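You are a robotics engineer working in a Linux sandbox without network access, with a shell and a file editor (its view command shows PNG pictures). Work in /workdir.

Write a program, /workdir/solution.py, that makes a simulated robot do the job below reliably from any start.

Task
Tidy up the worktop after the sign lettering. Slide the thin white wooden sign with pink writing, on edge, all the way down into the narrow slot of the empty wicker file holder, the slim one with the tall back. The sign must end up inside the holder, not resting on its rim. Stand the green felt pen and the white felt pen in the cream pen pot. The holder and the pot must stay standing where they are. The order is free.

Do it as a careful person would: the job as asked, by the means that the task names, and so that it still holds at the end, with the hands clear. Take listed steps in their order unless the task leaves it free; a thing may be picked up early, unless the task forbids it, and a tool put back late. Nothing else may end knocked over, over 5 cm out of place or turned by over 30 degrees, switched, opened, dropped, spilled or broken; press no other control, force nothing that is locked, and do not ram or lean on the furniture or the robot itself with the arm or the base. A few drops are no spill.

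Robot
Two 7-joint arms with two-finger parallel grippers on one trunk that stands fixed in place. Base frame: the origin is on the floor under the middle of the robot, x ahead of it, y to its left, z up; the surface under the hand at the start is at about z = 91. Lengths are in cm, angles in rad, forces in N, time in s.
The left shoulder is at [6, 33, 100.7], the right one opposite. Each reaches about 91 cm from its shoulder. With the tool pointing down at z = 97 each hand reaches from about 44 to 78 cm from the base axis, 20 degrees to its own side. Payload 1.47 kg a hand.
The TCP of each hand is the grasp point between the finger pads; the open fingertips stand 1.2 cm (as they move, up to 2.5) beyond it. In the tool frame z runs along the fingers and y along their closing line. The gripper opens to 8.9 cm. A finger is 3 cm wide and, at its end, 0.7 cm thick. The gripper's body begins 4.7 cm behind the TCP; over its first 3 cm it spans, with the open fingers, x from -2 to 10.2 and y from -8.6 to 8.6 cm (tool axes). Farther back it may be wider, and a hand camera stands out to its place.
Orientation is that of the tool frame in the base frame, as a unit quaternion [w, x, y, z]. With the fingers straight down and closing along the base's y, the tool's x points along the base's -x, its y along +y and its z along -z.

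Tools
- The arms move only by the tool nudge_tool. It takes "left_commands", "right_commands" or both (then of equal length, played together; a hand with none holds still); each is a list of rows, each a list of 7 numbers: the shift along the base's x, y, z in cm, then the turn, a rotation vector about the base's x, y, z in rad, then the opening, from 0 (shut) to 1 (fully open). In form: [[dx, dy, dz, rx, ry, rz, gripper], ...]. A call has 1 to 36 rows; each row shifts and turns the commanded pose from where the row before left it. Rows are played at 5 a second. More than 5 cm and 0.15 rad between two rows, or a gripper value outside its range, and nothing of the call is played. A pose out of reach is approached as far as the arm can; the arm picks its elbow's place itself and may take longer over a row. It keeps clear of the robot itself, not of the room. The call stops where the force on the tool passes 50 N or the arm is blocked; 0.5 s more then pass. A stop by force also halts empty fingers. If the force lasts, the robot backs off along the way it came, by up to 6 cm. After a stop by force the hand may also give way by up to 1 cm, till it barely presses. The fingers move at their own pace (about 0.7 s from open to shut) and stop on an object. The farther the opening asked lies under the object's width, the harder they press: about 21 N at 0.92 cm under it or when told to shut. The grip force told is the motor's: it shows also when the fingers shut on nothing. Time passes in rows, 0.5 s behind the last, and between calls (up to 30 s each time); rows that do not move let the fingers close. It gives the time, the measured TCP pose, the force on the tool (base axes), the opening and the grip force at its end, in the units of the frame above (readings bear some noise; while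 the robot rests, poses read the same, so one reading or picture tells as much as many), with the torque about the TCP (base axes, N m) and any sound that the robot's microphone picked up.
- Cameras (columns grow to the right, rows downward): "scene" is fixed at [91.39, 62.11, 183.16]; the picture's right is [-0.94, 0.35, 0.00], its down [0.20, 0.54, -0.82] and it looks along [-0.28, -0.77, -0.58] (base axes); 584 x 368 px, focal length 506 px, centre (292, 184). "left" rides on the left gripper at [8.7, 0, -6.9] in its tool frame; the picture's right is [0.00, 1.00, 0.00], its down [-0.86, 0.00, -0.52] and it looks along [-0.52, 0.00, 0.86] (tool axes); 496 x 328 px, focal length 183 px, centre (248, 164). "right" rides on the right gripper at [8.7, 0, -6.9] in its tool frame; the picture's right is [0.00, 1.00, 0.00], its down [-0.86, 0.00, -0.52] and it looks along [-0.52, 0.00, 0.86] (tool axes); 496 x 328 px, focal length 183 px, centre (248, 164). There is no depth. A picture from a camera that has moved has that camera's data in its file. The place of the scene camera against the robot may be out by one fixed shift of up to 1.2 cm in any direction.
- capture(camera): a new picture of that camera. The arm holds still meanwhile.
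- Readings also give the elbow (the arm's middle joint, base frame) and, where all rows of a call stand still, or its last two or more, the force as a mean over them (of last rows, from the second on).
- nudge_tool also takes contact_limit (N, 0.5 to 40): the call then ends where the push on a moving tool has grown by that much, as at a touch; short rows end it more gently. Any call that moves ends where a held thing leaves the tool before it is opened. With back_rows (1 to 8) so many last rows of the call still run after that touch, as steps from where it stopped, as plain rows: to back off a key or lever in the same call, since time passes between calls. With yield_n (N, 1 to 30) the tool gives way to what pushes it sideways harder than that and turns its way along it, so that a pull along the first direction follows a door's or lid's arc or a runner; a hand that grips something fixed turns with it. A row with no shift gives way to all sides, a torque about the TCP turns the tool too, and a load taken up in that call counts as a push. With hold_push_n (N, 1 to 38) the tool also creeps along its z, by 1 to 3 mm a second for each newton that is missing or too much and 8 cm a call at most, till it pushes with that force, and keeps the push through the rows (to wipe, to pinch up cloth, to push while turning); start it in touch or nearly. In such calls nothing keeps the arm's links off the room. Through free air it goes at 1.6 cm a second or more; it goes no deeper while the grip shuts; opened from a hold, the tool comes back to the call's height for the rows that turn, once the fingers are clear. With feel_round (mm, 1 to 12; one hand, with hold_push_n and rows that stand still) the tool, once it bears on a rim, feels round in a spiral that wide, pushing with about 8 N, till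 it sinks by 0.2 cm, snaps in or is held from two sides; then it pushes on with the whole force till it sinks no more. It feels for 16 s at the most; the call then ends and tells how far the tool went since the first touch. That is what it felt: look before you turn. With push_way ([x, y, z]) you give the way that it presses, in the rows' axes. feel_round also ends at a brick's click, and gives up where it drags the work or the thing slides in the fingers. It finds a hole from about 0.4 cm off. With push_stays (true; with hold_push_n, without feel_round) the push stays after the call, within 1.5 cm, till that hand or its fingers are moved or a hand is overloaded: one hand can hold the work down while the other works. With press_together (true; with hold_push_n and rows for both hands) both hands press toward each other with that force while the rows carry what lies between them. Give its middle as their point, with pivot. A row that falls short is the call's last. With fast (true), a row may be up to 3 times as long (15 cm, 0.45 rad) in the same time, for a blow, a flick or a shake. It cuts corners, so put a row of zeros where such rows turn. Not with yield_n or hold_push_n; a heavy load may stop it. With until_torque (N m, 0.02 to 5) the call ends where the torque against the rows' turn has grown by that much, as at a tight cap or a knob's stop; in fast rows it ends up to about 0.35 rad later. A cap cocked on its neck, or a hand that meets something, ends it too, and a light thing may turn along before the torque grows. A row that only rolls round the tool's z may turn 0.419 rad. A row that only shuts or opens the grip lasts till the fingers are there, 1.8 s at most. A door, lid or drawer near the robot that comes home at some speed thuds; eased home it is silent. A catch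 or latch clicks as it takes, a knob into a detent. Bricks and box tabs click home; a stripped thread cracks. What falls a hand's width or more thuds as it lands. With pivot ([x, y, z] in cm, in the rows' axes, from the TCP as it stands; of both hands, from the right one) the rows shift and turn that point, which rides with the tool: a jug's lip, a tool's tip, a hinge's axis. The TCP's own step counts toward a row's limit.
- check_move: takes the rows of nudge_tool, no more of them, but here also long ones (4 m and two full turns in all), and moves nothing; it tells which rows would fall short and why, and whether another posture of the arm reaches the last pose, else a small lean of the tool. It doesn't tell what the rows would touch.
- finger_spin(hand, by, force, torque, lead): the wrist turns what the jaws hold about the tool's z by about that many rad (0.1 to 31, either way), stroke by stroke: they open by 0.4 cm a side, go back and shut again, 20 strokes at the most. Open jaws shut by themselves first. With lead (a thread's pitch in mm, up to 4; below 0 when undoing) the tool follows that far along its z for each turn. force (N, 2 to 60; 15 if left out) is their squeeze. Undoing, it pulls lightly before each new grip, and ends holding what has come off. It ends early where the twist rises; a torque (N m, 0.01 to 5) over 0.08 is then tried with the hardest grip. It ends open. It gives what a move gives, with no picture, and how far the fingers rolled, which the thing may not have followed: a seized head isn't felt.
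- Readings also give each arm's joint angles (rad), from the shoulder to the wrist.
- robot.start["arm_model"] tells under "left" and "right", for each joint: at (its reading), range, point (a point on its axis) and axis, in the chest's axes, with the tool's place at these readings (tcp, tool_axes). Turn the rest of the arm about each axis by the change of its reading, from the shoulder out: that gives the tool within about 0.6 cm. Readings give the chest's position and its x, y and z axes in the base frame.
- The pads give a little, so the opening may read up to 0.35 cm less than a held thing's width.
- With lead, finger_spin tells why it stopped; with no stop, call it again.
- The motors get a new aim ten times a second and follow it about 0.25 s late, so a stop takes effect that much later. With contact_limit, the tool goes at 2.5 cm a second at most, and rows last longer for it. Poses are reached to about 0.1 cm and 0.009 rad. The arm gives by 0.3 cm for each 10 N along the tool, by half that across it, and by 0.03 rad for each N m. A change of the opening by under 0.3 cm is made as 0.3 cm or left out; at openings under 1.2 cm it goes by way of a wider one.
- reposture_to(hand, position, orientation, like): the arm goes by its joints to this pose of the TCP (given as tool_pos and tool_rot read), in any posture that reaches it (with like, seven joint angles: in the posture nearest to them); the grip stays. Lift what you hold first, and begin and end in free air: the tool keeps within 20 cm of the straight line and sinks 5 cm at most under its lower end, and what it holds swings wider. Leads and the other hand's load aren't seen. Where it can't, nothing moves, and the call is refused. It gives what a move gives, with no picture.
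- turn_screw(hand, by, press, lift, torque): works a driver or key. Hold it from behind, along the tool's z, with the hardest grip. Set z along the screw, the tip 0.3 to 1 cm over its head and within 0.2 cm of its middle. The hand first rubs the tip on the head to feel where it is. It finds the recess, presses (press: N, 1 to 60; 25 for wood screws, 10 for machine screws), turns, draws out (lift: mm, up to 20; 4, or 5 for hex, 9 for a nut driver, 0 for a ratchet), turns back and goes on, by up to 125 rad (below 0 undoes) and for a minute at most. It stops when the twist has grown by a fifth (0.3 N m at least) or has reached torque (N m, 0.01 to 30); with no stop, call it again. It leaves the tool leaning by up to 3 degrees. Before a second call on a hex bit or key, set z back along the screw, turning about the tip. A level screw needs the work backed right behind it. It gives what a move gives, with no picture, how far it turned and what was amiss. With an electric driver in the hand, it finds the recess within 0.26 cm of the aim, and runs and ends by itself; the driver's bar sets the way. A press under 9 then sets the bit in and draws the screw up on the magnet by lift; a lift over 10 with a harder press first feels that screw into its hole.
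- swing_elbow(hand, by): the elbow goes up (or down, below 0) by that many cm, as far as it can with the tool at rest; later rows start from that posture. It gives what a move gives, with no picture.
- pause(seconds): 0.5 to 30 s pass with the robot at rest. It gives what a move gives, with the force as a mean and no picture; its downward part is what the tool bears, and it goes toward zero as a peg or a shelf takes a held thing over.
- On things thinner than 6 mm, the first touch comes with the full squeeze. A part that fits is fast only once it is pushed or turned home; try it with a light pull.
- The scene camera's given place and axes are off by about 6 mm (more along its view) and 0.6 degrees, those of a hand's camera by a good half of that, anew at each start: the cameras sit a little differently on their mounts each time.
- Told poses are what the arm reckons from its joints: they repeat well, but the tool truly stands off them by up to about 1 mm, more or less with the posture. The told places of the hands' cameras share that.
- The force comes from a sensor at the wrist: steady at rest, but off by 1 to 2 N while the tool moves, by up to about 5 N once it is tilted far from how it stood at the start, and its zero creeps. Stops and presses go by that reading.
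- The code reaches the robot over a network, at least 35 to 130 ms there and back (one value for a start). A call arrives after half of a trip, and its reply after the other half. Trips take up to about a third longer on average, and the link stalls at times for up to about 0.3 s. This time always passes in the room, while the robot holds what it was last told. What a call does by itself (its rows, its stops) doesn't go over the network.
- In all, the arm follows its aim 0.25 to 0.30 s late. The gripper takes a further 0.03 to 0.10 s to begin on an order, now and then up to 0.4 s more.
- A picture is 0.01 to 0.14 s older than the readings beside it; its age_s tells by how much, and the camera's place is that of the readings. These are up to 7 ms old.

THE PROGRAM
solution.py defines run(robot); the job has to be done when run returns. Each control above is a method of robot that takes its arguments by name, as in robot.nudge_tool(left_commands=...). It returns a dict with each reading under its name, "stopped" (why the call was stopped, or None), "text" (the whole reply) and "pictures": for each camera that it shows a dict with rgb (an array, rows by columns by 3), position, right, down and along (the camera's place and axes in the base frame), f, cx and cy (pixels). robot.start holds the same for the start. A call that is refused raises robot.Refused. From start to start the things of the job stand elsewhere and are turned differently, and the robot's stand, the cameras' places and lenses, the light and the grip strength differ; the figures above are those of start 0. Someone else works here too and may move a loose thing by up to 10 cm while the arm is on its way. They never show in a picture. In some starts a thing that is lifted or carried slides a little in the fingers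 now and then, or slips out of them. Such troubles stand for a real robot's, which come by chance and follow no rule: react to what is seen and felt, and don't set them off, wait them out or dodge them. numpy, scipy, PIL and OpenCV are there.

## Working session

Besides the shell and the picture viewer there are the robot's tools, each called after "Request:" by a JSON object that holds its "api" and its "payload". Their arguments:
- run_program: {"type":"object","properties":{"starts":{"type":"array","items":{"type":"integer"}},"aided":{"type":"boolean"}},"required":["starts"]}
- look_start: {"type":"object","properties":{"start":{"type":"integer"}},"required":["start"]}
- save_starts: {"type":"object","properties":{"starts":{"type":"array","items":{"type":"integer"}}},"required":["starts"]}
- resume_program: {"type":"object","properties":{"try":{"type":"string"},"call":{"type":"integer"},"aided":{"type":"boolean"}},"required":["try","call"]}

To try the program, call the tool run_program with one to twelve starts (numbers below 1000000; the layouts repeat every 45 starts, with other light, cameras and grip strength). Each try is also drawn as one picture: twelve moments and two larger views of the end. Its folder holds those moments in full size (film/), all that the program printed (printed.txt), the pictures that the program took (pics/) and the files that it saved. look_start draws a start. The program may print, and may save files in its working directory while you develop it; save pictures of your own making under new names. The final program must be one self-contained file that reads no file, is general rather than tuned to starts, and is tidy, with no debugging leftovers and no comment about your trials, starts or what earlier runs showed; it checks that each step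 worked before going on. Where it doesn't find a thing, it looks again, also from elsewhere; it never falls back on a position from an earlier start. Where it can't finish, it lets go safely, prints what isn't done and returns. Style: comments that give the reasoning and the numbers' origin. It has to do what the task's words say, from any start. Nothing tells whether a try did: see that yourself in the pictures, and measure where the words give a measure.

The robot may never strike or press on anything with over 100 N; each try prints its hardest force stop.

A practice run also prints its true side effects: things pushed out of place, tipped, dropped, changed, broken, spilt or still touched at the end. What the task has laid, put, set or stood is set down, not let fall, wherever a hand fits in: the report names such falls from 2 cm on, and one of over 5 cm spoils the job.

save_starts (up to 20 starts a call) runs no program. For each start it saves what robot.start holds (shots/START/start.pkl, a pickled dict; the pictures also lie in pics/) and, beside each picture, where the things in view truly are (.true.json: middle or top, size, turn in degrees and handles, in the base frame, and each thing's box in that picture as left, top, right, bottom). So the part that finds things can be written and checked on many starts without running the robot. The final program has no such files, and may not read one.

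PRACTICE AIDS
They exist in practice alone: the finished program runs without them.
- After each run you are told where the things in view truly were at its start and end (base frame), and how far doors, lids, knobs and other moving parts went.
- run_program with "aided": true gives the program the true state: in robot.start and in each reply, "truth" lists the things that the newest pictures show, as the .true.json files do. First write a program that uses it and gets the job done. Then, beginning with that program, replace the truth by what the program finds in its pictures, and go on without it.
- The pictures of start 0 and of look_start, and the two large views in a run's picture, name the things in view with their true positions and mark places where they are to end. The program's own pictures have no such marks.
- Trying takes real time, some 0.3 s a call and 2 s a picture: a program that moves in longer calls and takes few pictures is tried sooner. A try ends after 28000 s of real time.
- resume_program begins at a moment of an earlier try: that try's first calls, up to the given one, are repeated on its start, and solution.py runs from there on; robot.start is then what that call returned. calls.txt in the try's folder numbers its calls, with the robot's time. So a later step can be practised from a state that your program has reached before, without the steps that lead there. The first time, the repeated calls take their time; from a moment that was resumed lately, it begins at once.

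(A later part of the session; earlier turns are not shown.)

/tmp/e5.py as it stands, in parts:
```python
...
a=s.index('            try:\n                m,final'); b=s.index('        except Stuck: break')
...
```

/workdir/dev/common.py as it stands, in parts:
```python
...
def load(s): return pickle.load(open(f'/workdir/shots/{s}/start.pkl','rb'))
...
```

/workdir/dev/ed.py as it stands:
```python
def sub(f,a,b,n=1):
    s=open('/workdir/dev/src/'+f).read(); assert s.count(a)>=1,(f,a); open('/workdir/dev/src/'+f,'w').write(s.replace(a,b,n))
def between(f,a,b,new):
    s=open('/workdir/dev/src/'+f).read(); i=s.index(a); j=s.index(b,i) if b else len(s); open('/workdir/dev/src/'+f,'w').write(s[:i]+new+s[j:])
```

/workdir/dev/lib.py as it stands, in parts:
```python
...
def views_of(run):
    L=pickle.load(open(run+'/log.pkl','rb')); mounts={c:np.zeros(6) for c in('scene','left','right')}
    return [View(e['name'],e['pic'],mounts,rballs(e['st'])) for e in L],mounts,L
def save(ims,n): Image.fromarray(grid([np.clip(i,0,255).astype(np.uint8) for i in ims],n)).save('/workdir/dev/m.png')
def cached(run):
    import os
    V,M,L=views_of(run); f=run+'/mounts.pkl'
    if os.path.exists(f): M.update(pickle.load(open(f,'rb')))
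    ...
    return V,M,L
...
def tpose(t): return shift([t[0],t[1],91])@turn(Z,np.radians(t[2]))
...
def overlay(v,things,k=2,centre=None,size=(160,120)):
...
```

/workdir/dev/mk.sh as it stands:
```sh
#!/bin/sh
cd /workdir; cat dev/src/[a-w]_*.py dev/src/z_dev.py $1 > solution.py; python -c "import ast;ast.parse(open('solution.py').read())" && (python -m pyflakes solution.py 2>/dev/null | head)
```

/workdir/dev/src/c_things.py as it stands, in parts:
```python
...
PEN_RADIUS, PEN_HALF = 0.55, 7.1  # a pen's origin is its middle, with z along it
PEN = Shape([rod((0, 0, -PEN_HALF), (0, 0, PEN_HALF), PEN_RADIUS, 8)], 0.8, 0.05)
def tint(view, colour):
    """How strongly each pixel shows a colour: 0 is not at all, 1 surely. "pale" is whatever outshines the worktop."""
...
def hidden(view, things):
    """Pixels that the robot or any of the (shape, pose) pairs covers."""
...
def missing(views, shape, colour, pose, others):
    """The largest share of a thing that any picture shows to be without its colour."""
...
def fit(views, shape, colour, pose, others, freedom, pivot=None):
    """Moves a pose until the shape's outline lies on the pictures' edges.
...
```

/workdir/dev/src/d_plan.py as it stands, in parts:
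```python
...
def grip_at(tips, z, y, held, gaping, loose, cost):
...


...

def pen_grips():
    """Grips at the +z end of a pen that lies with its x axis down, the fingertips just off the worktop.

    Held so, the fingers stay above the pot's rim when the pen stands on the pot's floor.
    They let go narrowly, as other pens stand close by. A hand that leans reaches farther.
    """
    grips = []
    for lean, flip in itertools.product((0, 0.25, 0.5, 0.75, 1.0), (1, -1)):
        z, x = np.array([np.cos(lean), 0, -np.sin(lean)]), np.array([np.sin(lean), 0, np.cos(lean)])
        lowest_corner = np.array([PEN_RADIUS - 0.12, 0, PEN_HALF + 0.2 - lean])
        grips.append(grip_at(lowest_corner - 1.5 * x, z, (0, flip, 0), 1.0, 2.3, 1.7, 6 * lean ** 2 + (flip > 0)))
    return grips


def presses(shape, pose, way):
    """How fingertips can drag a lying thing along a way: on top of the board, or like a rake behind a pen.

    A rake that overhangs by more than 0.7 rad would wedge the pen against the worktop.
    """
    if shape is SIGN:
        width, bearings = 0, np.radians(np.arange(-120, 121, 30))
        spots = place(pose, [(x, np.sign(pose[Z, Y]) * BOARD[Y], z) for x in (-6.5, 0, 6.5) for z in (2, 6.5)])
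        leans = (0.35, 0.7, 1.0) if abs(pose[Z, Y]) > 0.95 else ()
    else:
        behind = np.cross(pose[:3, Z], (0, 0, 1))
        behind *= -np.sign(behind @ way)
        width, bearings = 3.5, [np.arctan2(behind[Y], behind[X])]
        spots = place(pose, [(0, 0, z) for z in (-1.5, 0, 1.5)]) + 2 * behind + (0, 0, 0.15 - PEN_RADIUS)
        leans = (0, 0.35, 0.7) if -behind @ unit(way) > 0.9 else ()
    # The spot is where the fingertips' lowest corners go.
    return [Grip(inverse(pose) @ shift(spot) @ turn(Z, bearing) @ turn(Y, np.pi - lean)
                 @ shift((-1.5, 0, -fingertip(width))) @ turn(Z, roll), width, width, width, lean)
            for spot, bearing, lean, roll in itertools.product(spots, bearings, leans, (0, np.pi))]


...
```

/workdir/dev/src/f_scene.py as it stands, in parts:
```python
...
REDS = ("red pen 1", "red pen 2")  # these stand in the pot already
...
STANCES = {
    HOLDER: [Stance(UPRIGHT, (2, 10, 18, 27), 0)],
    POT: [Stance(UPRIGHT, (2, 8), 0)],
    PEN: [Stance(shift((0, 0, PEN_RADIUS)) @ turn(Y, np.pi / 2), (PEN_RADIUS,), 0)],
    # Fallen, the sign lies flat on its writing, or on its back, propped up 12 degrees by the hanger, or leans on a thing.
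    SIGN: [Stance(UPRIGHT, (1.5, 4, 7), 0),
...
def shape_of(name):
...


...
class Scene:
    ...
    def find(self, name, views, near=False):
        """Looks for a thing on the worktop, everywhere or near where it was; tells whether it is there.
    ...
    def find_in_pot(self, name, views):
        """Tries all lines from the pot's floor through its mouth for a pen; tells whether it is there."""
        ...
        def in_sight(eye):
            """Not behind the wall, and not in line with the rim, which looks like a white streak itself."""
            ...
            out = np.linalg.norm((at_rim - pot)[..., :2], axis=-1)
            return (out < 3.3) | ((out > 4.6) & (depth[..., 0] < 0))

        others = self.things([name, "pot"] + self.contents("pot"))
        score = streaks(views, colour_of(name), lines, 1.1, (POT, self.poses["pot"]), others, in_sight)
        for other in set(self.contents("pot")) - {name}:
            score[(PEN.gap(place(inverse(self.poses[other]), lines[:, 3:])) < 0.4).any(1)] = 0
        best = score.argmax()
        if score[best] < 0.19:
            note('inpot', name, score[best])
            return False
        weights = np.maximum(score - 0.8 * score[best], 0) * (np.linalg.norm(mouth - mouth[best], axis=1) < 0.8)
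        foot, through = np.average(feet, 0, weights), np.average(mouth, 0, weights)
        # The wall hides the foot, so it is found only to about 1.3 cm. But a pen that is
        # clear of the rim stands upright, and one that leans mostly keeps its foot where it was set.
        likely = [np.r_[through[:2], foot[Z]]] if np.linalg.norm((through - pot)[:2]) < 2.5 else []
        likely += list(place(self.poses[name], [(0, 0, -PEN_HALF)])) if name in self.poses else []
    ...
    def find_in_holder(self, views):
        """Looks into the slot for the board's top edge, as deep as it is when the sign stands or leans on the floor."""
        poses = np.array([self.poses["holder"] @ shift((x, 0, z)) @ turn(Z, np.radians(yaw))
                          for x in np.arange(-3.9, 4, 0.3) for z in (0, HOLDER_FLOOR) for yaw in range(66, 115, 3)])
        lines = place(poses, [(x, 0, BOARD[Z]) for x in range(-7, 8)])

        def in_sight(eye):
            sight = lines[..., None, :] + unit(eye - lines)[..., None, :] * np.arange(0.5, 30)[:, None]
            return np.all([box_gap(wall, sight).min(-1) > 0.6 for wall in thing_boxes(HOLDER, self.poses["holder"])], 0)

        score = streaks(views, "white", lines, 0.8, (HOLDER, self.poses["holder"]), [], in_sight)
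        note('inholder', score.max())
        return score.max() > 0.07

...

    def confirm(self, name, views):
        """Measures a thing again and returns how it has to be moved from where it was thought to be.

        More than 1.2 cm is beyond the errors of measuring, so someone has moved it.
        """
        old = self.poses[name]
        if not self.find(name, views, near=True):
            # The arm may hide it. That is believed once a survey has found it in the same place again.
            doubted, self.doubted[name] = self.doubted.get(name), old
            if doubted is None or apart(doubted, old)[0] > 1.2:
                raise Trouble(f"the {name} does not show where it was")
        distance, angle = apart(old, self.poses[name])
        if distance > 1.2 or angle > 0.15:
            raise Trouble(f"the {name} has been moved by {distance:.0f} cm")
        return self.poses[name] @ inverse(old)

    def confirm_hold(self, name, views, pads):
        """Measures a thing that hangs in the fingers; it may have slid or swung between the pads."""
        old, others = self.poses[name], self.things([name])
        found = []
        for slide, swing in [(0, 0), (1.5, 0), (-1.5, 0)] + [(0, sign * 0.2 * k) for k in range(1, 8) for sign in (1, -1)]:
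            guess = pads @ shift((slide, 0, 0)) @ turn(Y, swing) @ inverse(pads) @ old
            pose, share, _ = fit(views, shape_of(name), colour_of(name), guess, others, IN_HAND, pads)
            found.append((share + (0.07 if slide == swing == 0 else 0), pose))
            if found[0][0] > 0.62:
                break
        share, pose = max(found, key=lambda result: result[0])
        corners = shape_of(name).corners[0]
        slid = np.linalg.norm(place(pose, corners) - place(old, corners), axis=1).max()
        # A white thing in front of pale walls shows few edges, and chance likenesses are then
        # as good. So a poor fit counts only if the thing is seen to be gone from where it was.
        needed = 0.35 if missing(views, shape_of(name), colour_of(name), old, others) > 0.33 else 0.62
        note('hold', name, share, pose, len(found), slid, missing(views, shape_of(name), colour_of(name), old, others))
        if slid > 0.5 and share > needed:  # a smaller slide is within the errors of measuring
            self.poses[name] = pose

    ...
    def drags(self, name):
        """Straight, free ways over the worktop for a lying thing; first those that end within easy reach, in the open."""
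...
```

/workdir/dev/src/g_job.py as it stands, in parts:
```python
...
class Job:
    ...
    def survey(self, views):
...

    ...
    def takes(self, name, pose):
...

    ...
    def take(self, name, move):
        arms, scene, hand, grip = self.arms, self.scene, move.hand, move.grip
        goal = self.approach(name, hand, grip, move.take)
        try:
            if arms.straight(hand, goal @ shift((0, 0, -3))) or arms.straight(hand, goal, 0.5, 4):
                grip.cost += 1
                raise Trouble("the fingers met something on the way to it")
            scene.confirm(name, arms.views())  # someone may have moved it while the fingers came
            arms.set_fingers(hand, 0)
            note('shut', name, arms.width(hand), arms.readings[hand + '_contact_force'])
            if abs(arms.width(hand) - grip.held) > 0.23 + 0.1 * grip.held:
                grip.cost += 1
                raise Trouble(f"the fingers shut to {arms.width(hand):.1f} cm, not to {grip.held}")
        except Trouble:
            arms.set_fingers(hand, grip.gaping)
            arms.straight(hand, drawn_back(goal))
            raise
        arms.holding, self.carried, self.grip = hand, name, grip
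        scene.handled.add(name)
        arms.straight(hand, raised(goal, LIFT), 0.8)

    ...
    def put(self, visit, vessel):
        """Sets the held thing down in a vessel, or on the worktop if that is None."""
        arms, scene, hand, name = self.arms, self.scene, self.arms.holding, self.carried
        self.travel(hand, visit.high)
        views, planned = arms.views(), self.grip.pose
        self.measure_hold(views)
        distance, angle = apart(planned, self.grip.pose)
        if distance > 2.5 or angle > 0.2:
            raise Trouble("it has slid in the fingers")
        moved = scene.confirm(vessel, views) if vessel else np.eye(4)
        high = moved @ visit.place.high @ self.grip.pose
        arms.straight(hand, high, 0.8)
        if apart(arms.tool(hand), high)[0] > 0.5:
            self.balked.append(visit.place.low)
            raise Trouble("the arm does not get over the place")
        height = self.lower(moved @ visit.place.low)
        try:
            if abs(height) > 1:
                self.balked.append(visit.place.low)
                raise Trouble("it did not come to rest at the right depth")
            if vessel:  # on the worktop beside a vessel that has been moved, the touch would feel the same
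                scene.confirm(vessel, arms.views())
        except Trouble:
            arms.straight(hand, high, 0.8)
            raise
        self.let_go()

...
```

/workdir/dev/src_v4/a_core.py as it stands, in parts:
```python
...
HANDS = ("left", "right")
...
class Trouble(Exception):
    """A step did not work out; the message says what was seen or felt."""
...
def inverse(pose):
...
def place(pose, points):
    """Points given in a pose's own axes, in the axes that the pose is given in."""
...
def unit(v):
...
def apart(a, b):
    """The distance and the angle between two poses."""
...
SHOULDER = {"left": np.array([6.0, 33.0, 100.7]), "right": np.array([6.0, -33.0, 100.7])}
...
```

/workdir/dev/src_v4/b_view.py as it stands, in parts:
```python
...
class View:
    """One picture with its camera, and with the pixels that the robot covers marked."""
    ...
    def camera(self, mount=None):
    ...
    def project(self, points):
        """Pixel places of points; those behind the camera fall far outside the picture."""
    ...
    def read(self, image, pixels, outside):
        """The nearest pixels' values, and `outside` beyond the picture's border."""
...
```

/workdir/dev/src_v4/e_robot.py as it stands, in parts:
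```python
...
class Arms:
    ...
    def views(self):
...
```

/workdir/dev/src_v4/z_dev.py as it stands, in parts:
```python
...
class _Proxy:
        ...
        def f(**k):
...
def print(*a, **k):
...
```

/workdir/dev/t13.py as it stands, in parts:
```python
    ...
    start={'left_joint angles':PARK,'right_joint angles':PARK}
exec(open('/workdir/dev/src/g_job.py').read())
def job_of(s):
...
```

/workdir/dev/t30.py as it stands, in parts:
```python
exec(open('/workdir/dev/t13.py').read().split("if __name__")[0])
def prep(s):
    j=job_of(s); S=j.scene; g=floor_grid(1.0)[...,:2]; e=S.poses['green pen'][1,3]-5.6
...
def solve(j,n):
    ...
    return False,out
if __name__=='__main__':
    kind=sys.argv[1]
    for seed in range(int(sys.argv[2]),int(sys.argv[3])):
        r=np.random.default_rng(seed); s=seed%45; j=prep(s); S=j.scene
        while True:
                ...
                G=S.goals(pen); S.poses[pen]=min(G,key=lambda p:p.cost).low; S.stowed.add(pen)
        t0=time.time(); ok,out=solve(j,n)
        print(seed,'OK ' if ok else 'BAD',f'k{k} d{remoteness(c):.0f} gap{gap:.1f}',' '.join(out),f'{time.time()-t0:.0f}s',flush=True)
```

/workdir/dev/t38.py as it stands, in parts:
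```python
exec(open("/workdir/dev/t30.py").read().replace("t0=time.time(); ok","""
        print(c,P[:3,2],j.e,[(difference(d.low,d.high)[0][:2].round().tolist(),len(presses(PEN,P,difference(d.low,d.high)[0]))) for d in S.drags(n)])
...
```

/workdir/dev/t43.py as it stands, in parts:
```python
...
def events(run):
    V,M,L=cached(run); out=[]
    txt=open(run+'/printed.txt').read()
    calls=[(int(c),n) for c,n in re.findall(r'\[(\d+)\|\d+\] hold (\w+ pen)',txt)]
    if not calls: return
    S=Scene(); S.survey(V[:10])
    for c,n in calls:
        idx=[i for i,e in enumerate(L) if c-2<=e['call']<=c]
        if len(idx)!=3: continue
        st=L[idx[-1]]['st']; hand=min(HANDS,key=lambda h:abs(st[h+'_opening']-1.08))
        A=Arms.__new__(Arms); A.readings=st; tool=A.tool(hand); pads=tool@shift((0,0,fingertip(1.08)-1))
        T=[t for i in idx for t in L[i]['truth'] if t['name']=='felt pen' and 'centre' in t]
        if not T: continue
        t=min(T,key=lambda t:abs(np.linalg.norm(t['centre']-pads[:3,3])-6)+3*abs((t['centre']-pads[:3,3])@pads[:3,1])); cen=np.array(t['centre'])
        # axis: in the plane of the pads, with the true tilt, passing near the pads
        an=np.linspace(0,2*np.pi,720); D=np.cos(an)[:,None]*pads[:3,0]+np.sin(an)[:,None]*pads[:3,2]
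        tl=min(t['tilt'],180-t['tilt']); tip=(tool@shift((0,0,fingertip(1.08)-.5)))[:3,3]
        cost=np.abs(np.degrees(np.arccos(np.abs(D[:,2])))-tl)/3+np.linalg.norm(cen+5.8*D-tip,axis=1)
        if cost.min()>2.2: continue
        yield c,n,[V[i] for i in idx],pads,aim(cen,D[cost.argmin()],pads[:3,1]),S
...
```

```bash
cd /workdir && for s in 28 22; do sed 's/  */ /g' runs/029_start$s/printed.txt | grep -B3 "does not show" | cut -c1-200 | head -12; done;  sed 's/  */ /g' runs/029_start11/printed.txt | grep -B3 "^The sign: the sign does not show" | cut -c1-200
```

```text
[36|40] plan 16.37 right 1.00 [ 0.97 0. -0.25] [0.04 0.24 0.04 1.65 0.25 1.23 1.57] [-0.03 0.88 0.8 1.04 -0.72 0.09 -0.06]
[45|54] find green pen 0.83 <[ 60.48 -15.83 91.55] x[-0. 0. -1.] z[ 0.01 -1. -0. ]> [0.83 0.76 0.74] ERR [-0.02 0.17 0.05] true yaw 0.0 tilt 89
[50|58] find green pen 0.45 <[ 60.47 -15.7 91.55] x[-0. 0. -1.] z[ 0.01 -1. -0. ]> [0.45 0.39 0.36] ERR [-0.03 0.3 0.05] true yaw 0.0 tilt 89
The green pen: the green pen does not show where it was.
--
[284|314] plan 12.69 right 1.00 [ 0.97 0. -0.25] [0.06 0.64 0.04 1.06 0.23 1.47 1.47] [ 0.33 0.69 -0.03 1.24 -0.46 -0.29 0.56]
[293|326] find green pen 0.87 <[ 67.81 -14.61 91.55] x[-0. 0. -1.] z[ 0.16 -0.99 -0. ]> [0.87 0.83 0.81] ERR [-0.09 0.19 0.05] true yaw 9.0 tilt 89
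[298|329] find green pen 0.48 <[ 67.89 -14.51 91.55] x[-0. 0. -1.] z[ 0.16 -0.99 -0. ]> [0.48 0.43 0.41] ERR [-0.01 0.29 0.05] true yaw 9.0 tilt 89
The green pen: the green pen does not show where it was.
--
[400|441] inpot green pen 0.65 <[84.79 0.25 98.34] x[1. 0. 0.1] z[-0.09 -0.17 0.98]> ERR [-0.01 -0.05 -0.16] true yaw 82.0 tilt 11
[400|441] inpot white pen 0.59 <[84.28 4.25 98.11] x[0.99 0. 0.14] z[-0.14 0.13 0.98]> ERR [ 0.08 -0.25 -0.29] true yaw 117.0 tilt 12
[160|192] plan 1.79 right 1.00 [ 0.97 0. -0.25] [ 0.27 0.61 0.34 1.11 -0.41 1.59 -0.98] [-0.19 0.54 0.56 1.51 0.02 -0.21 -0.11]
[167|204] find white pen 0.88 <[ 61.97 -17.66 91.55] x[ 0. 0. -1.] z[0. 1. 0.]> [0.88 0.81 0.81] ERR [-0.03 -0.56 0.05] true yaw 0.0 tilt 89
[172|208] find white pen 0.36 <[ 61.86 -18.02 91.55] x[-0. 0. -1.] z[-0.01 1. 0. ]> [0.36 0.29 0.27] ERR [-0.14 -0.92 0.05] true yaw 0.0 tilt 89
The white pen: the white pen does not show where it was.
--
[449|555] inpot green pen 0.70 <[ 81.86 -10.56 98.49] x[0.98 0. 0.2 ] z[-0.2 0.01 0.98]> ERR [-0.14 -0.06 0.09] true yaw 121.0 tilt 13
[449|555] inpot white pen 0.27 <[ 84.27 -13.29 98.58] x[1. 0. 0.04] z[-0.04 -0.22 0.98]> ERR [-0.23 -0.29 0.08] true yaw 108.0 tilt 11
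[449|555] RESULT {'white pen', 'green pen', 'sign'}
 74s The green pen: SLIP.|211s The white pen: the white pen does not show where it was.|273s The sign: SLIP.|430s The white pen: SLIP. 
[486|636] inpot white pen 0.14 TRUE ['[68.4, -9.5, 98.2] y149.0 t21', '[66.4, -9.3, 98.5] y88.0 t11']
[486|636] plan 8.15 left 2.70 [ 0. -0.97 -0.26] [ 0.87 0.57 -0.31 1.38 -1. 1.86 -1.11] [ 0.74 1.01 -0.83 0.71 -0.77 0.82 -1.67]
[494|656] find sign 0.52 <[60.13 31.3 90.96] x[-0.99 0.12 0. ] z[-0. -0. 1.]> [0.52 0.25 0.24] ERR [ 0.13 0.13 -0.09] true yaw 173.0 tilt 0
The sign: the sign does not show where it was.
```

```bash
cd /workdir && cat > dev/t46.py <<'E'
exec(open('/workdir/dev/lib.py').read())
ims=[]
for run,c,p in(('runs/029_start28',50,(60.5,-16)),('runs/029_start22',172,(62,-17.1))):
    V,M,L=cached(run); P=tpose((*p,90))@STANCES[PEN][0].pose; col='green' if c==50 else 'white'
    for i,e in enumerate(L):
        if c-2<=e['call']<=c:
            v=V[i]; near=np.linalg.norm(v.camera()[:3,3]-P[:3,3])<25
            ims.append(overlay(v,[(PEN,P)],*( (1,P[:3,3],(320,240)) if near else (3.2,P[:3,3],(100,75)))))
            print(c,v.name,np.round(fit([v],PEN,col,P,[],np.array([.05,.05,0,0,0,.005]))[1:],2),missing([v],PEN,col,P,[]))
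V,M,L=cached('runs/029_start11')
for i,e in enumerate(L):
    if 165<e['call']<=195: ims.append(overlay(V[i],[],5,(68.1,-7.3,101),(64,48)))
save(ims[:6]+ims[-7:-1],3)
E
python dev/t46.py
```

```text
50 scene [0. 0.] 0.0
50 left [ 0.4 33. ] 0.3181818181818182
50 right [ 0.19 32.  ] 0.5
172 scene [ 0.42 23.  ] 0.0
172 left [0.17 8.  ] 0.0
172 right [ 0.11 37.  ] 0.09090909090909091
```

View /workdir/dev/m.png

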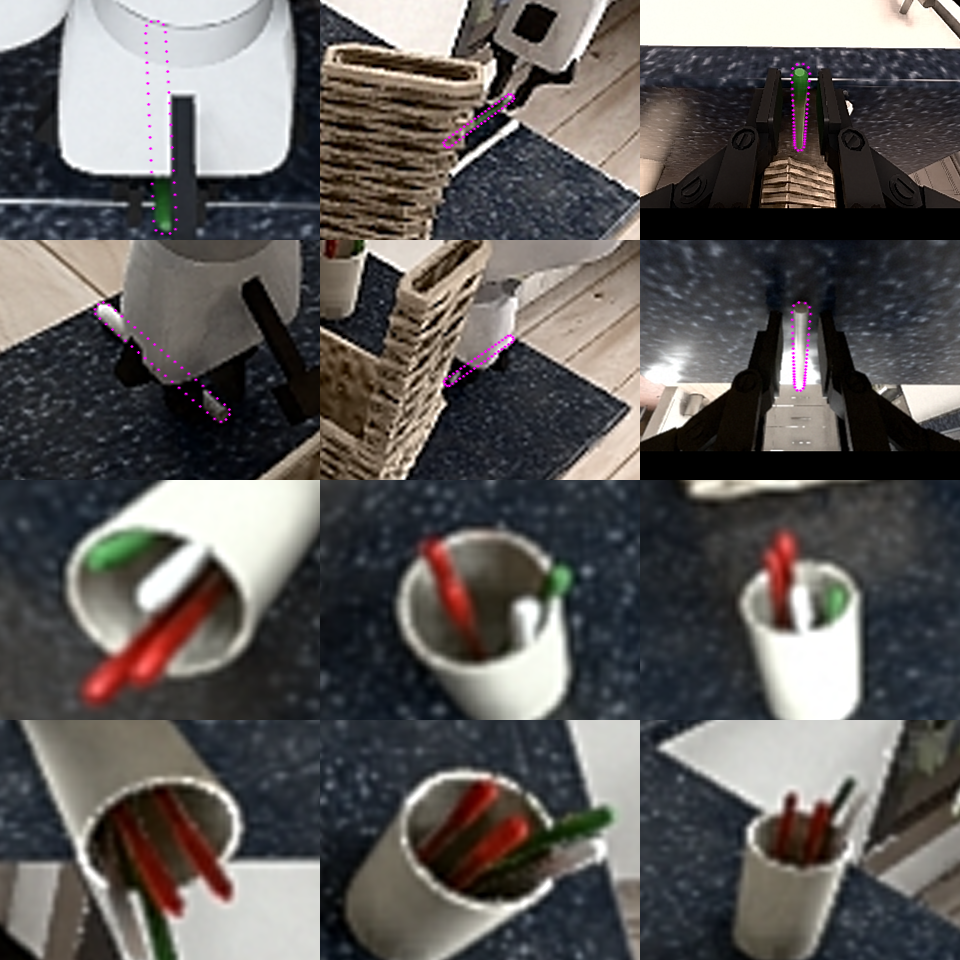

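```bash
cd /workdir && cat > dev/t47.py <<'E'
exec(open('/workdir/dev/lib.py').read())
import re,os
# cache of pot surveys: views, poses, whether the white pen is in
D=[]
for run in sorted(glob.glob('/workdir/runs/0[12][0-9]_start*')):
    if not os.path.exists(run+'/log.pkl') or int(run.split('/')[-1][:3]) not in (17,20,22,25,29): continue
    txt=open(run+'/printed.txt').read()
    if 'ERR' not in txt: continue
    calls=sorted({int(c) for c in re.findall(r'\[(\d+)\|\d+\] inpot red pen 1',txt)})
    downs=[int(c) for c,z in re.findall(r'\[(\d+)\|\d+\] down white pen True <\[ *\S+ +\S+ +([\d.]+) *\]',txt) if 97.5<float(z)<99.2]
    gd=[int(c) for c,z in re.findall(r'\[(\d+)\|\d+\] down green pen True <\[ *\S+ +\S+ +([\d.]+) *\]',txt) if 97.5<float(z)<99.2]
    if not calls or 'right depth' in txt: continue
    V,M,L=cached(run); S=Scene(); S.survey(V[:10]); seen=set()
    if 'pot' not in S.poses: continue
    for c in calls[::-1]:
        key=(any(d<c for d in downs),any(d<c for d in gd))
        idx=[i for i,e in enumerate(L) if e['call']<=c][-7:]
        if key in seen or [L[i]['name'] for i in idx].count('left')!=3: continue
        if run.endswith('029_start11') and key[0] and c!=195: continue
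        seen.add(key); vs=[V[i] for i in idx]
        S.stowed=set(); S.poses={k:S.poses[k] for k in('pot','holder') if k in S.poses}; S.find('pot',vs)
        for n in REDS+('green pen',)*key[1]:
            if S.find_in_pot(n,vs) and n=='green pen': S.stowed.add(n)
        for v in vs: v.tints={}
        T=[t['centre'] for i in idx for t in L[i]['truth'] if t['name']=='felt pen' and 'centre' in t and t['centre'][2]>95]
        D.append((run[-14:],c,key[0],vs,dict(S.poses),set(S.stowed),T))
    print(run[-14:],seen,flush=True)
pickle.dump([(a,b,c,[dict(v.__dict__,rgb=v.rgb.astype(np.uint8),grey=None) for v in vs],p,s,T) for a,b,c,vs,p,s,T in D],open('/workdir/dev/pots.pkl','wb'))
E
OMP_NUM_THREADS=2 timeout 570 python dev/t47.py | wc -l; ls -la dev/pots.pkl
```

```text
24
-rw-r--r-- 1 agent agent 267007507 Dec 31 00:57 dev/pots.pkl
```

```bash
cd /workdir && cat > dev/t48.py <<'E'
exec(open('/workdir/dev/lib.py').read())
if len(sys.argv)>1: exec(open(sys.argv[1]).read())
D=pickle.load(open('/workdir/dev/pots.pkl','rb'))
def one(d):
    run,c,pos,vs,poses,stowed,T=d; V=[]
    for x in vs:
        v=View.__new__(View); v.__dict__.update(x); v.rgb=v.rgb.astype(np.float32); v.grey=v.rgb.mean(2); V.append(v)
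    S=Scene(); S.poses=dict(poses); S.stowed=set(stowed); got=[]
    globals()['note']=lambda *a: got.append(a)
    ok=S.find_in_pot('white pen',V); a=got[-1]
    e=min([np.linalg.norm(a[3][:3,3]-t) for t in T],default=9) if ok and len(a)>3 else 0
    return pos,round(float(a[2]),2),round(float(e),1),run[-7:].strip('_start')
import multiprocessing as mp
with mp.Pool(2) as p: R=p.map(one,D)
print('pos',' '.join(f'{s}({r},e{e})' for p,s,e,r in sorted(R) if p)); print('neg',' '.join(f'{s}({r})' for p,s,e,r in sorted(R,reverse=True) if not p)[:300])
E
OMP_NUM_THREADS=1 python dev/t48.py
cat > dev/v1.py <<'E'
def streaks(views, colour, lines, beside, vessel, others, in_sight):
    total, count = 0.0, 0.0
    for view in views:
        eye = view.camera()[:3, 3]
        sideways = unit(np.cross(lines[:, -1:] - lines[:, :1], eye - lines))
        pixels = view.project(np.array([lines + side * sideways for side in (-beside, 0, beside)]))
        seen = in_sight(eye) & ~view.read(hidden(view, others), pixels, True).any(0)
        r,g,b=cv2.split(view.rgb)
        image=np.log(b+20)/0.6
        left, middle, right = view.read(image, pixels, 0)
        coloured=cv2.dilate(np.maximum(tint(view,'red'),tint(view,'green')),np.ones((3,3)))>0.3
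        cl,cm,cr=view.read(coloured,pixels,True)
        seen&=~cm&~(cl&cr)
        val=(middle-np.maximum(np.where(cl,-9,left),np.where(cr,-9,right))).clip(-.3,1)
        total = total + (val * seen).sum(1)
        count = count + seen.sum(1)
    return (total + np.zeros(len(lines))) / (count + lines.shape[1])
E
OMP_NUM_THREADS=1 python dev/t48.py dev/v1.py
```

```text
pos 0.15(11,e0.0) 0.25(22,e0.6) 0.26(13,e0.3) 0.28(34,e0.5) 0.3(1,e0.7) 0.3(42,e0.7) 0.34(17,e0.1) 0.37(42,e0.2) 0.38(15,e0.3) 0.38(3,e0.3) 0.38(19,e0.4) 0.39(3,e0.3) 0.39(20,e0.7) 0.44(2,e0.5) 0.44(6,e0.5) 0.46(18,e0.7) 0.52(40,e0.4) 0.57(6,e0.4) 0.58(6,e0.2) 0.59(28,e0.3) 0.63(28,e0.3)
neg 0.12(13) 0.11(1) 0.1(11) 0.09(3) 0.09(3) 0.08(3) 0.08(18) 0.07(2) 0.07(13) 0.07(11) 0.07(11) 0.06(40) 0.06(28) 0.06(22) 0.06(22) 0.06(20) 0.05(38) 0.05(38) 0.05(18) 0.05(17) 0.04(6) 0.04(42) 0.04(42) 0.04(40) 0.04(34) 0.04(2) 0.04(2) 0.04(2) 0.03(6) 0.03(6) 0.03(6) 0.03(42) 0.03(20) 0.03(19) 0.02(15
pos 0.38(22,e0.5) 0.41(42,e0.3) 0.41(3,e0.5) 0.47(11,e0.8) 0.49(13,e0.3) 0.54(3,e0.6) 0.55(1,e0.7) 0.57(18,e0.5) 0.58(6,e0.2) 0.6(2,e0.4) 0.6(20,e0.7) 0.65(17,e1.4) 0.66(6,e0.2) 0.66(34,e0.3) 0.66(42,e0.9) 0.68(6,e0.4) 0.69(40,e0.2) 0.69(15,e0.6) 0.71(28,e0.4) 0.74(19,e0.3) 0.77(28,e0.4)
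neg 0.5(17) 0.43(20) 0.43(18) 0.38(6) 0.36(15) 0.36(20) 0.34(6) 0.34(6) 0.34(13) 0.34(2) 0.34(18) 0.33(34) 0.33(13) 0.3(3) 0.29(3) 0.29(38) 0.29(2) 0.29(2) 0.28(28) 0.28(22) 0.28(1) 0.28(11) 0.28(6) 0.27(40) 0.27(11) 0.27(2) 0.26(42) 0.26(19) 0.26(22) 0.25(3) 0.24(42) 0.24(38) 0.23(42) 0.22(11) 0.2(40)
```

```bash
cd /workdir && for v in "np.minimum(ridge,(hm-wall)/0.35+0.15)" "np.minimum(ridge,hm-np.maximum(np.where(cl,-9,hl),np.where(cr,-9,hr))+0.3)*((hm-wall)>0.05)" "ridge.clip(0)*((hm-wall)/0.3).clip(-.5,1)"; do cat > dev/v1.py <<E
def streaks(views, colour, lines, beside, vessel, others, in_sight):
    total, count = 0.0, 0.0
    for view in views:
        eye = view.camera()[:3, 3]
        walls = tint(view, "bluer")[hidden(view, [vessel]) & ~view.robot & (tint(view,'white') > 0.8) & (view.rgb.max(2)<245)]
        if len(walls) < 20: continue
        wall=np.median(walls)
        sideways = unit(np.cross(lines[:, -1:] - lines[:, :1], eye - lines))
        pixels = view.project(np.array([lines + side * sideways for side in (-beside, 0, beside)]))
        seen = in_sight(eye) & ~view.read(hidden(view, others), pixels, True).any(0)
        r,g,b=cv2.split(view.rgb)
        image=np.log(b+20)/0.6
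        left, middle, right = view.read(image, pixels, 0)
        hl,hm,hr=view.read(tint(view,'bluer'), pixels, 0)
        coloured=cv2.dilate(np.maximum(tint(view,'red'),tint(view,'green')),np.ones((3,3)))>0.3
        cl,cm,cr=view.read(coloured,pixels,True)
        seen&=~cm&~(cl&cr)
        ridge=(middle-np.maximum(np.where(cl,-9,left),np.where(cr,-9,right))).clip(-.3,1)
        val=($v).clip(-.3,1)
        total = total + (val * seen).sum(1)
        count = count + seen.sum(1)
    return (total + np.zeros(len(lines))) / (count + lines.shape[1])
E
OMP_NUM_THREADS=1 python dev/t48.py dev/v1.py | cut -c1-200; done
```

```text
pos 0.38(22,e0.5) 0.39(3,e0.4) 0.39(42,e0.4) 0.43(11,e0.9) 0.48(2,e0.5) 0.48(18,e0.7) 0.49(17,e0.2) 0.49(13,e0.3) 0.49(1,e0.8) 0.51(3,e0.5) 0.57(6,e0.6) 0.59(20,e0.9) 0.6(19,e0.4) 0.61(15,e0.6) 0.61(4
neg 0.26(3) 0.17(22) 0.17(22) 0.17(1) 0.16(28) 0.16(2) 0.16(15) 0.15(40) 0.15(40) 0.15(20) 0.15(13) 0.14(3) 0.13(6) 0.13(3) 0.13(18) 0.13(13) 0.12(6) 0.12(38) 0.12(2) 0.12(11) 0.11(6) 0.11(38) 0.11(34
pos 0.18(34,e0.0) 0.23(22,e1.5) 0.27(42,e0.5) 0.27(3,e1.2) 0.29(13,e0.7) 0.29(3,e1.1) 0.3(1,e1.0) 0.3(18,e1.3) 0.34(11,e1.3) 0.34(2,e1.5) 0.4(19,e2.2) 0.44(20,e0.5) 0.45(6,e1.4) 0.46(15,e1.3) 0.48(28,
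neg 0.28(3) 0.2(3) 0.17(1) 0.16(13) 0.15(28) 0.14(40) 0.14(13) 0.13(6) 0.13(11) 0.12(6) 0.12(2) 0.12(18) 0.12(15) 0.12(11) 0.11(6) 0.11(38) 0.11(22) 0.11(2) 0.11(2) 0.1(40) 0.1(3) 0.1(22) 0.1(18) 0.09
pos 0.39(42,e0.5) 0.41(22,e0.4) 0.42(3,e0.4) 0.47(11,e0.8) 0.5(3,e0.5) 0.51(17,e0.2) 0.51(1,e0.7) 0.52(13,e0.3) 0.52(2,e0.4) 0.53(18,e0.7) 0.57(19,e0.5) 0.58(6,e0.6) 0.59(20,e0.8) 0.6(42,e0.9) 0.62(15
neg 0.25(3) 0.22(18) 0.21(22) 0.2(22) 0.19(28) 0.19(1) 0.19(2) 0.19(13) 0.18(3) 0.18(20) 0.18(13) 0.17(40) 0.17(40) 0.17(3) 0.17(18) 0.16(2) 0.15(6) 0.15(6) 0.15(2) 0.15(2) 0.15(11) 0.14(6) 0.14(6) 0.
```

```bash
cd /workdir && for k in 0.6 0.35; do cat > dev/v1.py <<E
def streaks(views, colour, lines, beside, vessel, others, in_sight):
    total, count = 0.0, 0.0
    for view in views:
        image, eye = tint(view, colour), view.camera()[:3, 3]
        if colour == "white":  # has to be bluer than the cream or the wicker
            walls = tint(view, "bluer")[hidden(view, [vessel]) & ~view.robot & (image > 0.8) & (view.rgb.max(2)<245)]
            if len(walls) < 20:
                continue
            image = np.minimum(image, (tint(view, "bluer") - np.median(walls)) / $k)
        sideways = unit(np.cross(lines[:, -1:] - lines[:, :1], eye - lines))
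        pixels = view.project(np.array([lines + side * sideways for side in (-beside, 0, beside)]))
        seen = in_sight(eye) & ~view.read(hidden(view, others), pixels, True).any(0)
        left, middle, right = view.read(image.clip(0, 1), pixels, 0)
        total = total + ((middle - (left + right) / 2) * seen).sum(1)
        count = count + seen.sum(1)
    return (total + np.zeros(len(lines))) / (count + lines.shape[1])
E
OMP_NUM_THREADS=1 python dev/t48.py dev/v1.py | cut -c1-200; done
```

```text
pos 0.22(11,e0.9) 0.24(22,e0.5) 0.3(42,e0.7) 0.31(1,e0.6) 0.32(13,e0.1) 0.35(17,e0.1) 0.36(34,e0.4) 0.37(42,e0.2) 0.39(19,e0.4) 0.41(20,e0.7) 0.42(15,e0.3) 0.43(3,e0.3) 0.43(3,e0.3) 0.44(2,e0.4) 0.44(
neg 0.15(13) 0.11(1) 0.1(28) 0.1(11) 0.09(40) 0.08(3) 0.08(3) 0.08(3) 0.08(18) 0.07(2) 0.07(13) 0.07(11) 0.07(11) 0.06(22) 0.06(22) 0.06(20) 0.05(38) 0.05(38) 0.05(18) 0.05(17) 0.04(6) 0.04(42) 0.04(4
pos 0.26(22,e0.5) 0.34(1,e0.4) 0.37(13,e0.1) 0.39(11,e0.5) 0.44(17,e0.1) 0.44(42,e0.6) 0.49(2,e0.4) 0.5(15,e0.3) 0.51(3,e0.3) 0.52(3,e0.4) 0.53(18,e0.6) 0.56(42,e0.2) 0.57(34,e0.3) 0.57(19,e0.4) 0.58(
neg 0.17(13) 0.15(28) 0.12(1) 0.11(40) 0.1(3) 0.1(3) 0.1(11) 0.09(3) 0.09(18) 0.09(13) 0.08(22) 0.08(2) 0.08(11) 0.07(38) 0.07(34) 0.07(11) 0.06(42) 0.06(22) 0.06(20) 0.06(18) 0.05(42) 0.05(40) 0.05(3
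```

```bash
cd /workdir && python - <<'E'
exec(open('/workdir/dev/ed.py').read())
between('c_things.py','''        if colour == "white":  # has to be bluer''','''        sideways = unit(''','''        if colour == "white":  # has to be bluer than the cream or the wicker, where that is not overexposed
            walls = tint(view, "bluer")[hidden(view, [vessel]) & ~view.robot & (image > 0.8) & (view.rgb.max(2) < 245)]
            if len(walls) < 20:
                continue
            image = np.minimum(image, (tint(view, "bluer") - np.median(walls)) / 0.35)
''')
sub('f_scene.py','if score[best] < 0.19:','if score[best] < 0.21:')
E
cat > dev/t49.py <<'E'
exec(open('/workdir/dev/lib.py').read())
import multiprocessing as mp
def one(run):
    V,M,L=cached(run); S=Scene(); S.find('holder',V[:10]); got=[]
    globals()['note']=lambda *a: got.append(a)
    S.find_in_holder(V[3:10]); S.find('holder',V[-7:]); S.find_in_holder(V[-7:])
    return [round(float(a[1]),2) for a in got if a[0]=='inholder']
runs=[r for r in sorted(glob.glob('/workdir/runs/02[259]_start*')) if "'sign'" in open(r+'/printed.txt').read().split('RESULT')[-1][:60]]
with mp.Pool(2) as p: R=p.map(one,runs)
print(sorted(r[0] for r in R)); print(sorted(r[1] for r in R))
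E
OMP_NUM_THREADS=1 python dev/t49.py
```

```text
[0.01, 0.01, 0.01, 0.01, 0.01, 0.01, 0.01, 0.02, 0.02, 0.02, 0.02, 0.02, 0.02, 0.03, 0.04, 0.04, 0.05, 0.05, 0.08]
[0.14, 0.18, 0.25, 0.31, 0.33, 0.36, 0.37, 0.42, 0.43, 0.43, 0.45, 0.48, 0.49, 0.49, 0.5, 0.52, 0.53, 0.55, 0.59]
```

```bash
cd /workdir && python - <<'E'
exec(open('/workdir/dev/ed.py').read())
sub('f_scene.py','return score.max() > 0.07','return score.max() > 0.11')
between('d_plan.py','def pen_grips','def presses','''def pen_grips():
    """Grips on a pen that lies with its x axis down, the fingertips just off the worktop. A hand that leans reaches farther.

    Held at its +z end, the fingers stay above the pot's rim when the pen stands on the pot's floor.
    The other grips serve to bring it to a better place. All let go narrowly, as other pens stand close by.
    """
    spots = [(PEN_HALF + 0.2 - lean, lean, 0) for lean in (0, 0.25, 0.5, 0.75, 1.0)]
    spots += [(at, lean, 1) for at, lean in itertools.product((0.5, 3.5, 5.5), (-1.0, -0.7, -0.35, 0, 0.35, 0.7, 1.0))
              if at < 5 or lean < 0]
    grips = []
    for (at, lean, cost), flip in itertools.product(spots, (1, -1)):
        z, x = np.array([np.cos(lean), 0, -np.sin(lean)]), np.array([np.sin(lean), 0, np.cos(lean)])
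        tips = (PEN_RADIUS - 0.12, 0, at) - np.copysign(1.5, lean) * x  # their lowest corner is at that spot
        # Flipped, the hand's camera is on top at the pot, and sees the pen against the dark worktop.
        grips.append(grip_at(tips, z, (0, flip, 0), 1.0, 2.3, 1.7, cost + 6 * lean ** 2 + (flip > 0)))
    return grips


''')
between('f_scene.py','    def confirm(self, name, views):','    def confirm_hold','''    def confirm(self, name, views, covered=False):
        """Measures a thing again and returns how it has to be moved from where it was thought to be.

        More than 1.2 cm is beyond the errors of measuring, so someone has moved it. If it
        does not show, the arm may hide it. That is believed where the hand is known to have
        it `covered`, or once a survey has found it in the same place again.
        """
        old = self.poses[name]
        if not self.find(name, views, near=True) and not covered:
            doubted, self.doubted[name] = self.doubted.get(name), old
            if doubted is None or apart(doubted, old)[0] > 1.2:
                raise Trouble(f"the {name} does not show where it was")
        distance, angle = apart(old, self.poses[name])
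        if distance > 1.2 or angle > 0.15:
            raise Trouble(f"the {name} has been moved by {distance:.0f} cm")
        return self.poses[name] @ inverse(old)

''')
sub('g_job.py','scene.confirm(name, arms.views())  # someone','scene.confirm(name, arms.views(), covered=True)  # someone')
E
(OMP_NUM_THREADS=1 timeout 560 python dev/t30.py pen 0 60 > /tmp/a.txt &  OMP_NUM_THREADS=1 timeout 560 python dev/t30.py pen 60 120 > /tmp/b.txt; wait); cat /tmp/a.txt /tmp/b.txt | wc -l; grep -h -E "BAD|drag" /tmp/a.txt /tmp/b.txt; grep -c rest /tmp/a.txt /tmp/b.txt
```

```text
120
6 BAD k0 d87 gap-0.3  0s
27 BAD k0 d80 gap-0.4  0s
39 BAD k0 d71 gap-0.1  0s
57 BAD k0 d79 gap0.7  0s
60 BAD k0 d81 gap4.3  0s
62 OK  k0 d68 gap4.1 drag18 put2 7s
64 BAD k0 d80 gap4.9  0s
67 OK  k0 d72 gap4.3 drag6 put4 4s
76 BAD k0 d93 gap7.0  0s
82 BAD k0 d95 gap6.9  0s
84 BAD k0 d79 gap5.1  0s
96 BAD k0 d85 gap3.4  0s
102 BAD k0 d71 gap2.4  0s
117 BAD k0 d80 gap3.5  0s
/tmp/a.txt:1
/tmp/b.txt:2
```

```bash
cd /workdir && python - <<'E'
s=open('dev/t30.py').read()
s=s.replace("""if __name__=='__main__':
    kind=sys.argv[1]
    for seed in range(int(sys.argv[2]),int(sys.argv[3])):
""","""def case(kind,seed):
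""")
s=s.replace("""        t0=time.time(); ok,out=solve(j,n)
        print(seed,""","""        return j,n,k,c,gap
if __name__=='__main__':
    for seed in (range(int(sys.argv[2]),int(sys.argv[3])) if sys.argv[2]!='-' else map(int,sys.argv[3:])):
        j,n,k,c,gap=case(sys.argv[1],seed)
        t0=time.time(); ok,out=solve(j,n)
        print(seed,""")
open('dev/t30.py','w').write(s)
E
cat > dev/t50.py <<'E'
exec(open('/workdir/dev/t30.py').read().split("\nif __name__")[0])
ims=[]
for seed in map(int,sys.argv[2:]):
    j,n,k,c,gap=case(sys.argv[1],seed); S=j.scene
    im=np.full((300,320,3),40,np.uint8); f=lambda p:np.c_[160-(p[...,1].ravel()+3)*2.8,300-p[...,0].ravel()*2.8].astype(np.int32)
    for name,P in S.poses.items():
        for i,cs in enumerate(shape_of(name).corners):
            cv2.fillConvexPoly(im,cv2.convexHull(f(place(P,cs))),(255,255,0) if name==n else (200,120,60) if name=='holder' and i else (150,150,150))
    for h in HANDS:
        u=tuple(map(int,f(SHOULDER[h])[0])); cv2.circle(im,u,20,(255,255,255),1); cv2.circle(im,u,int(69*2.8),(0,120,0),1); cv2.circle(im,u,int(88*2.8),(120,0,0),1)
    cv2.putText(im,f'{seed} t{len(j.takes(n,S.poses[n]))} d{len(S.drags(n))}',(5,15),0,.5,(255,255,255)); im[:,0]=255; im[0]=255
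    ims.append(im)
save(ims,4)
E
python dev/t50.py pen 6 27 39 57 60 64 84 96 102 117
```

```text
(no output)
```

View /workdir/dev/m.png

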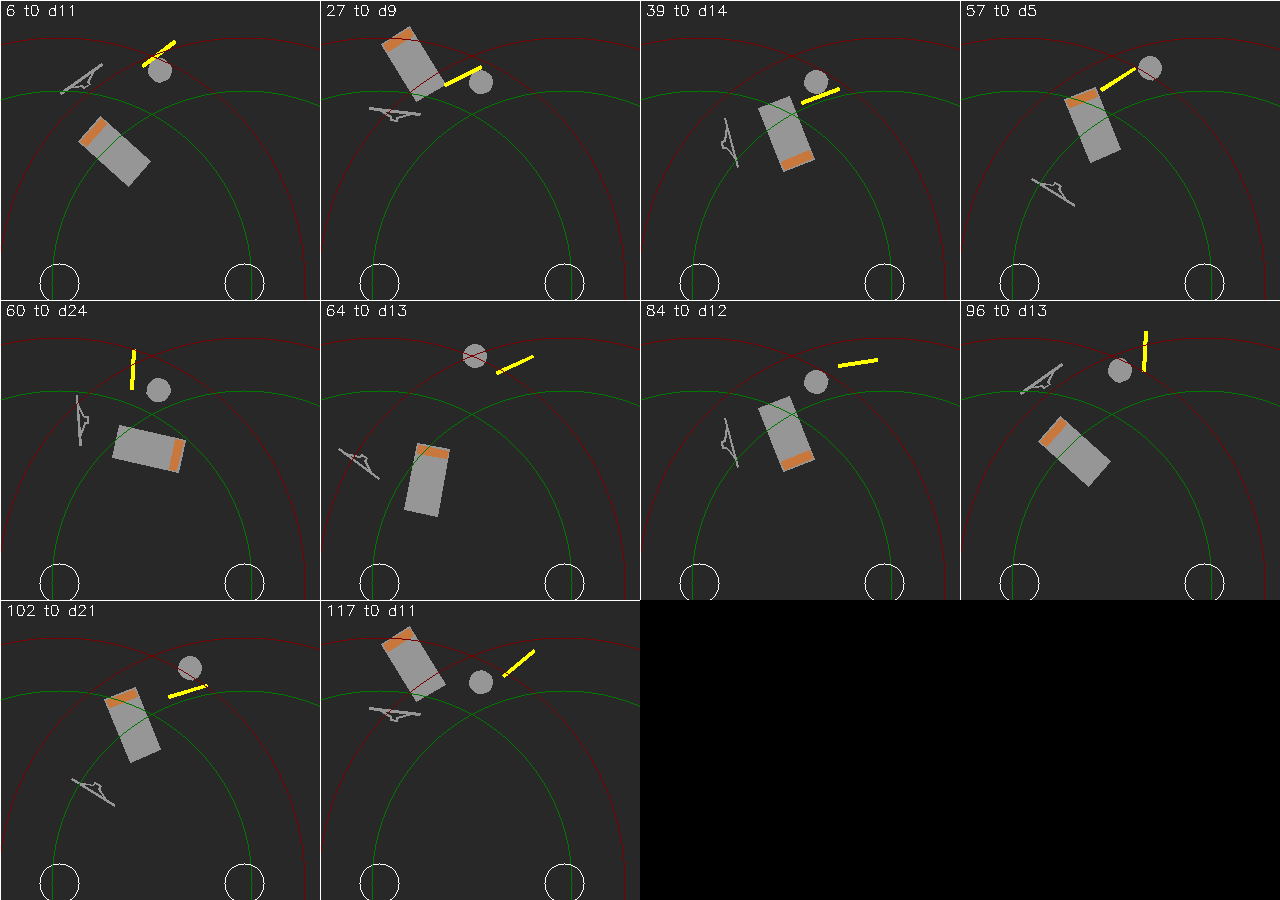

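```bash
cd /workdir && sh dev/mk.sh
```

```text
(no output)
```

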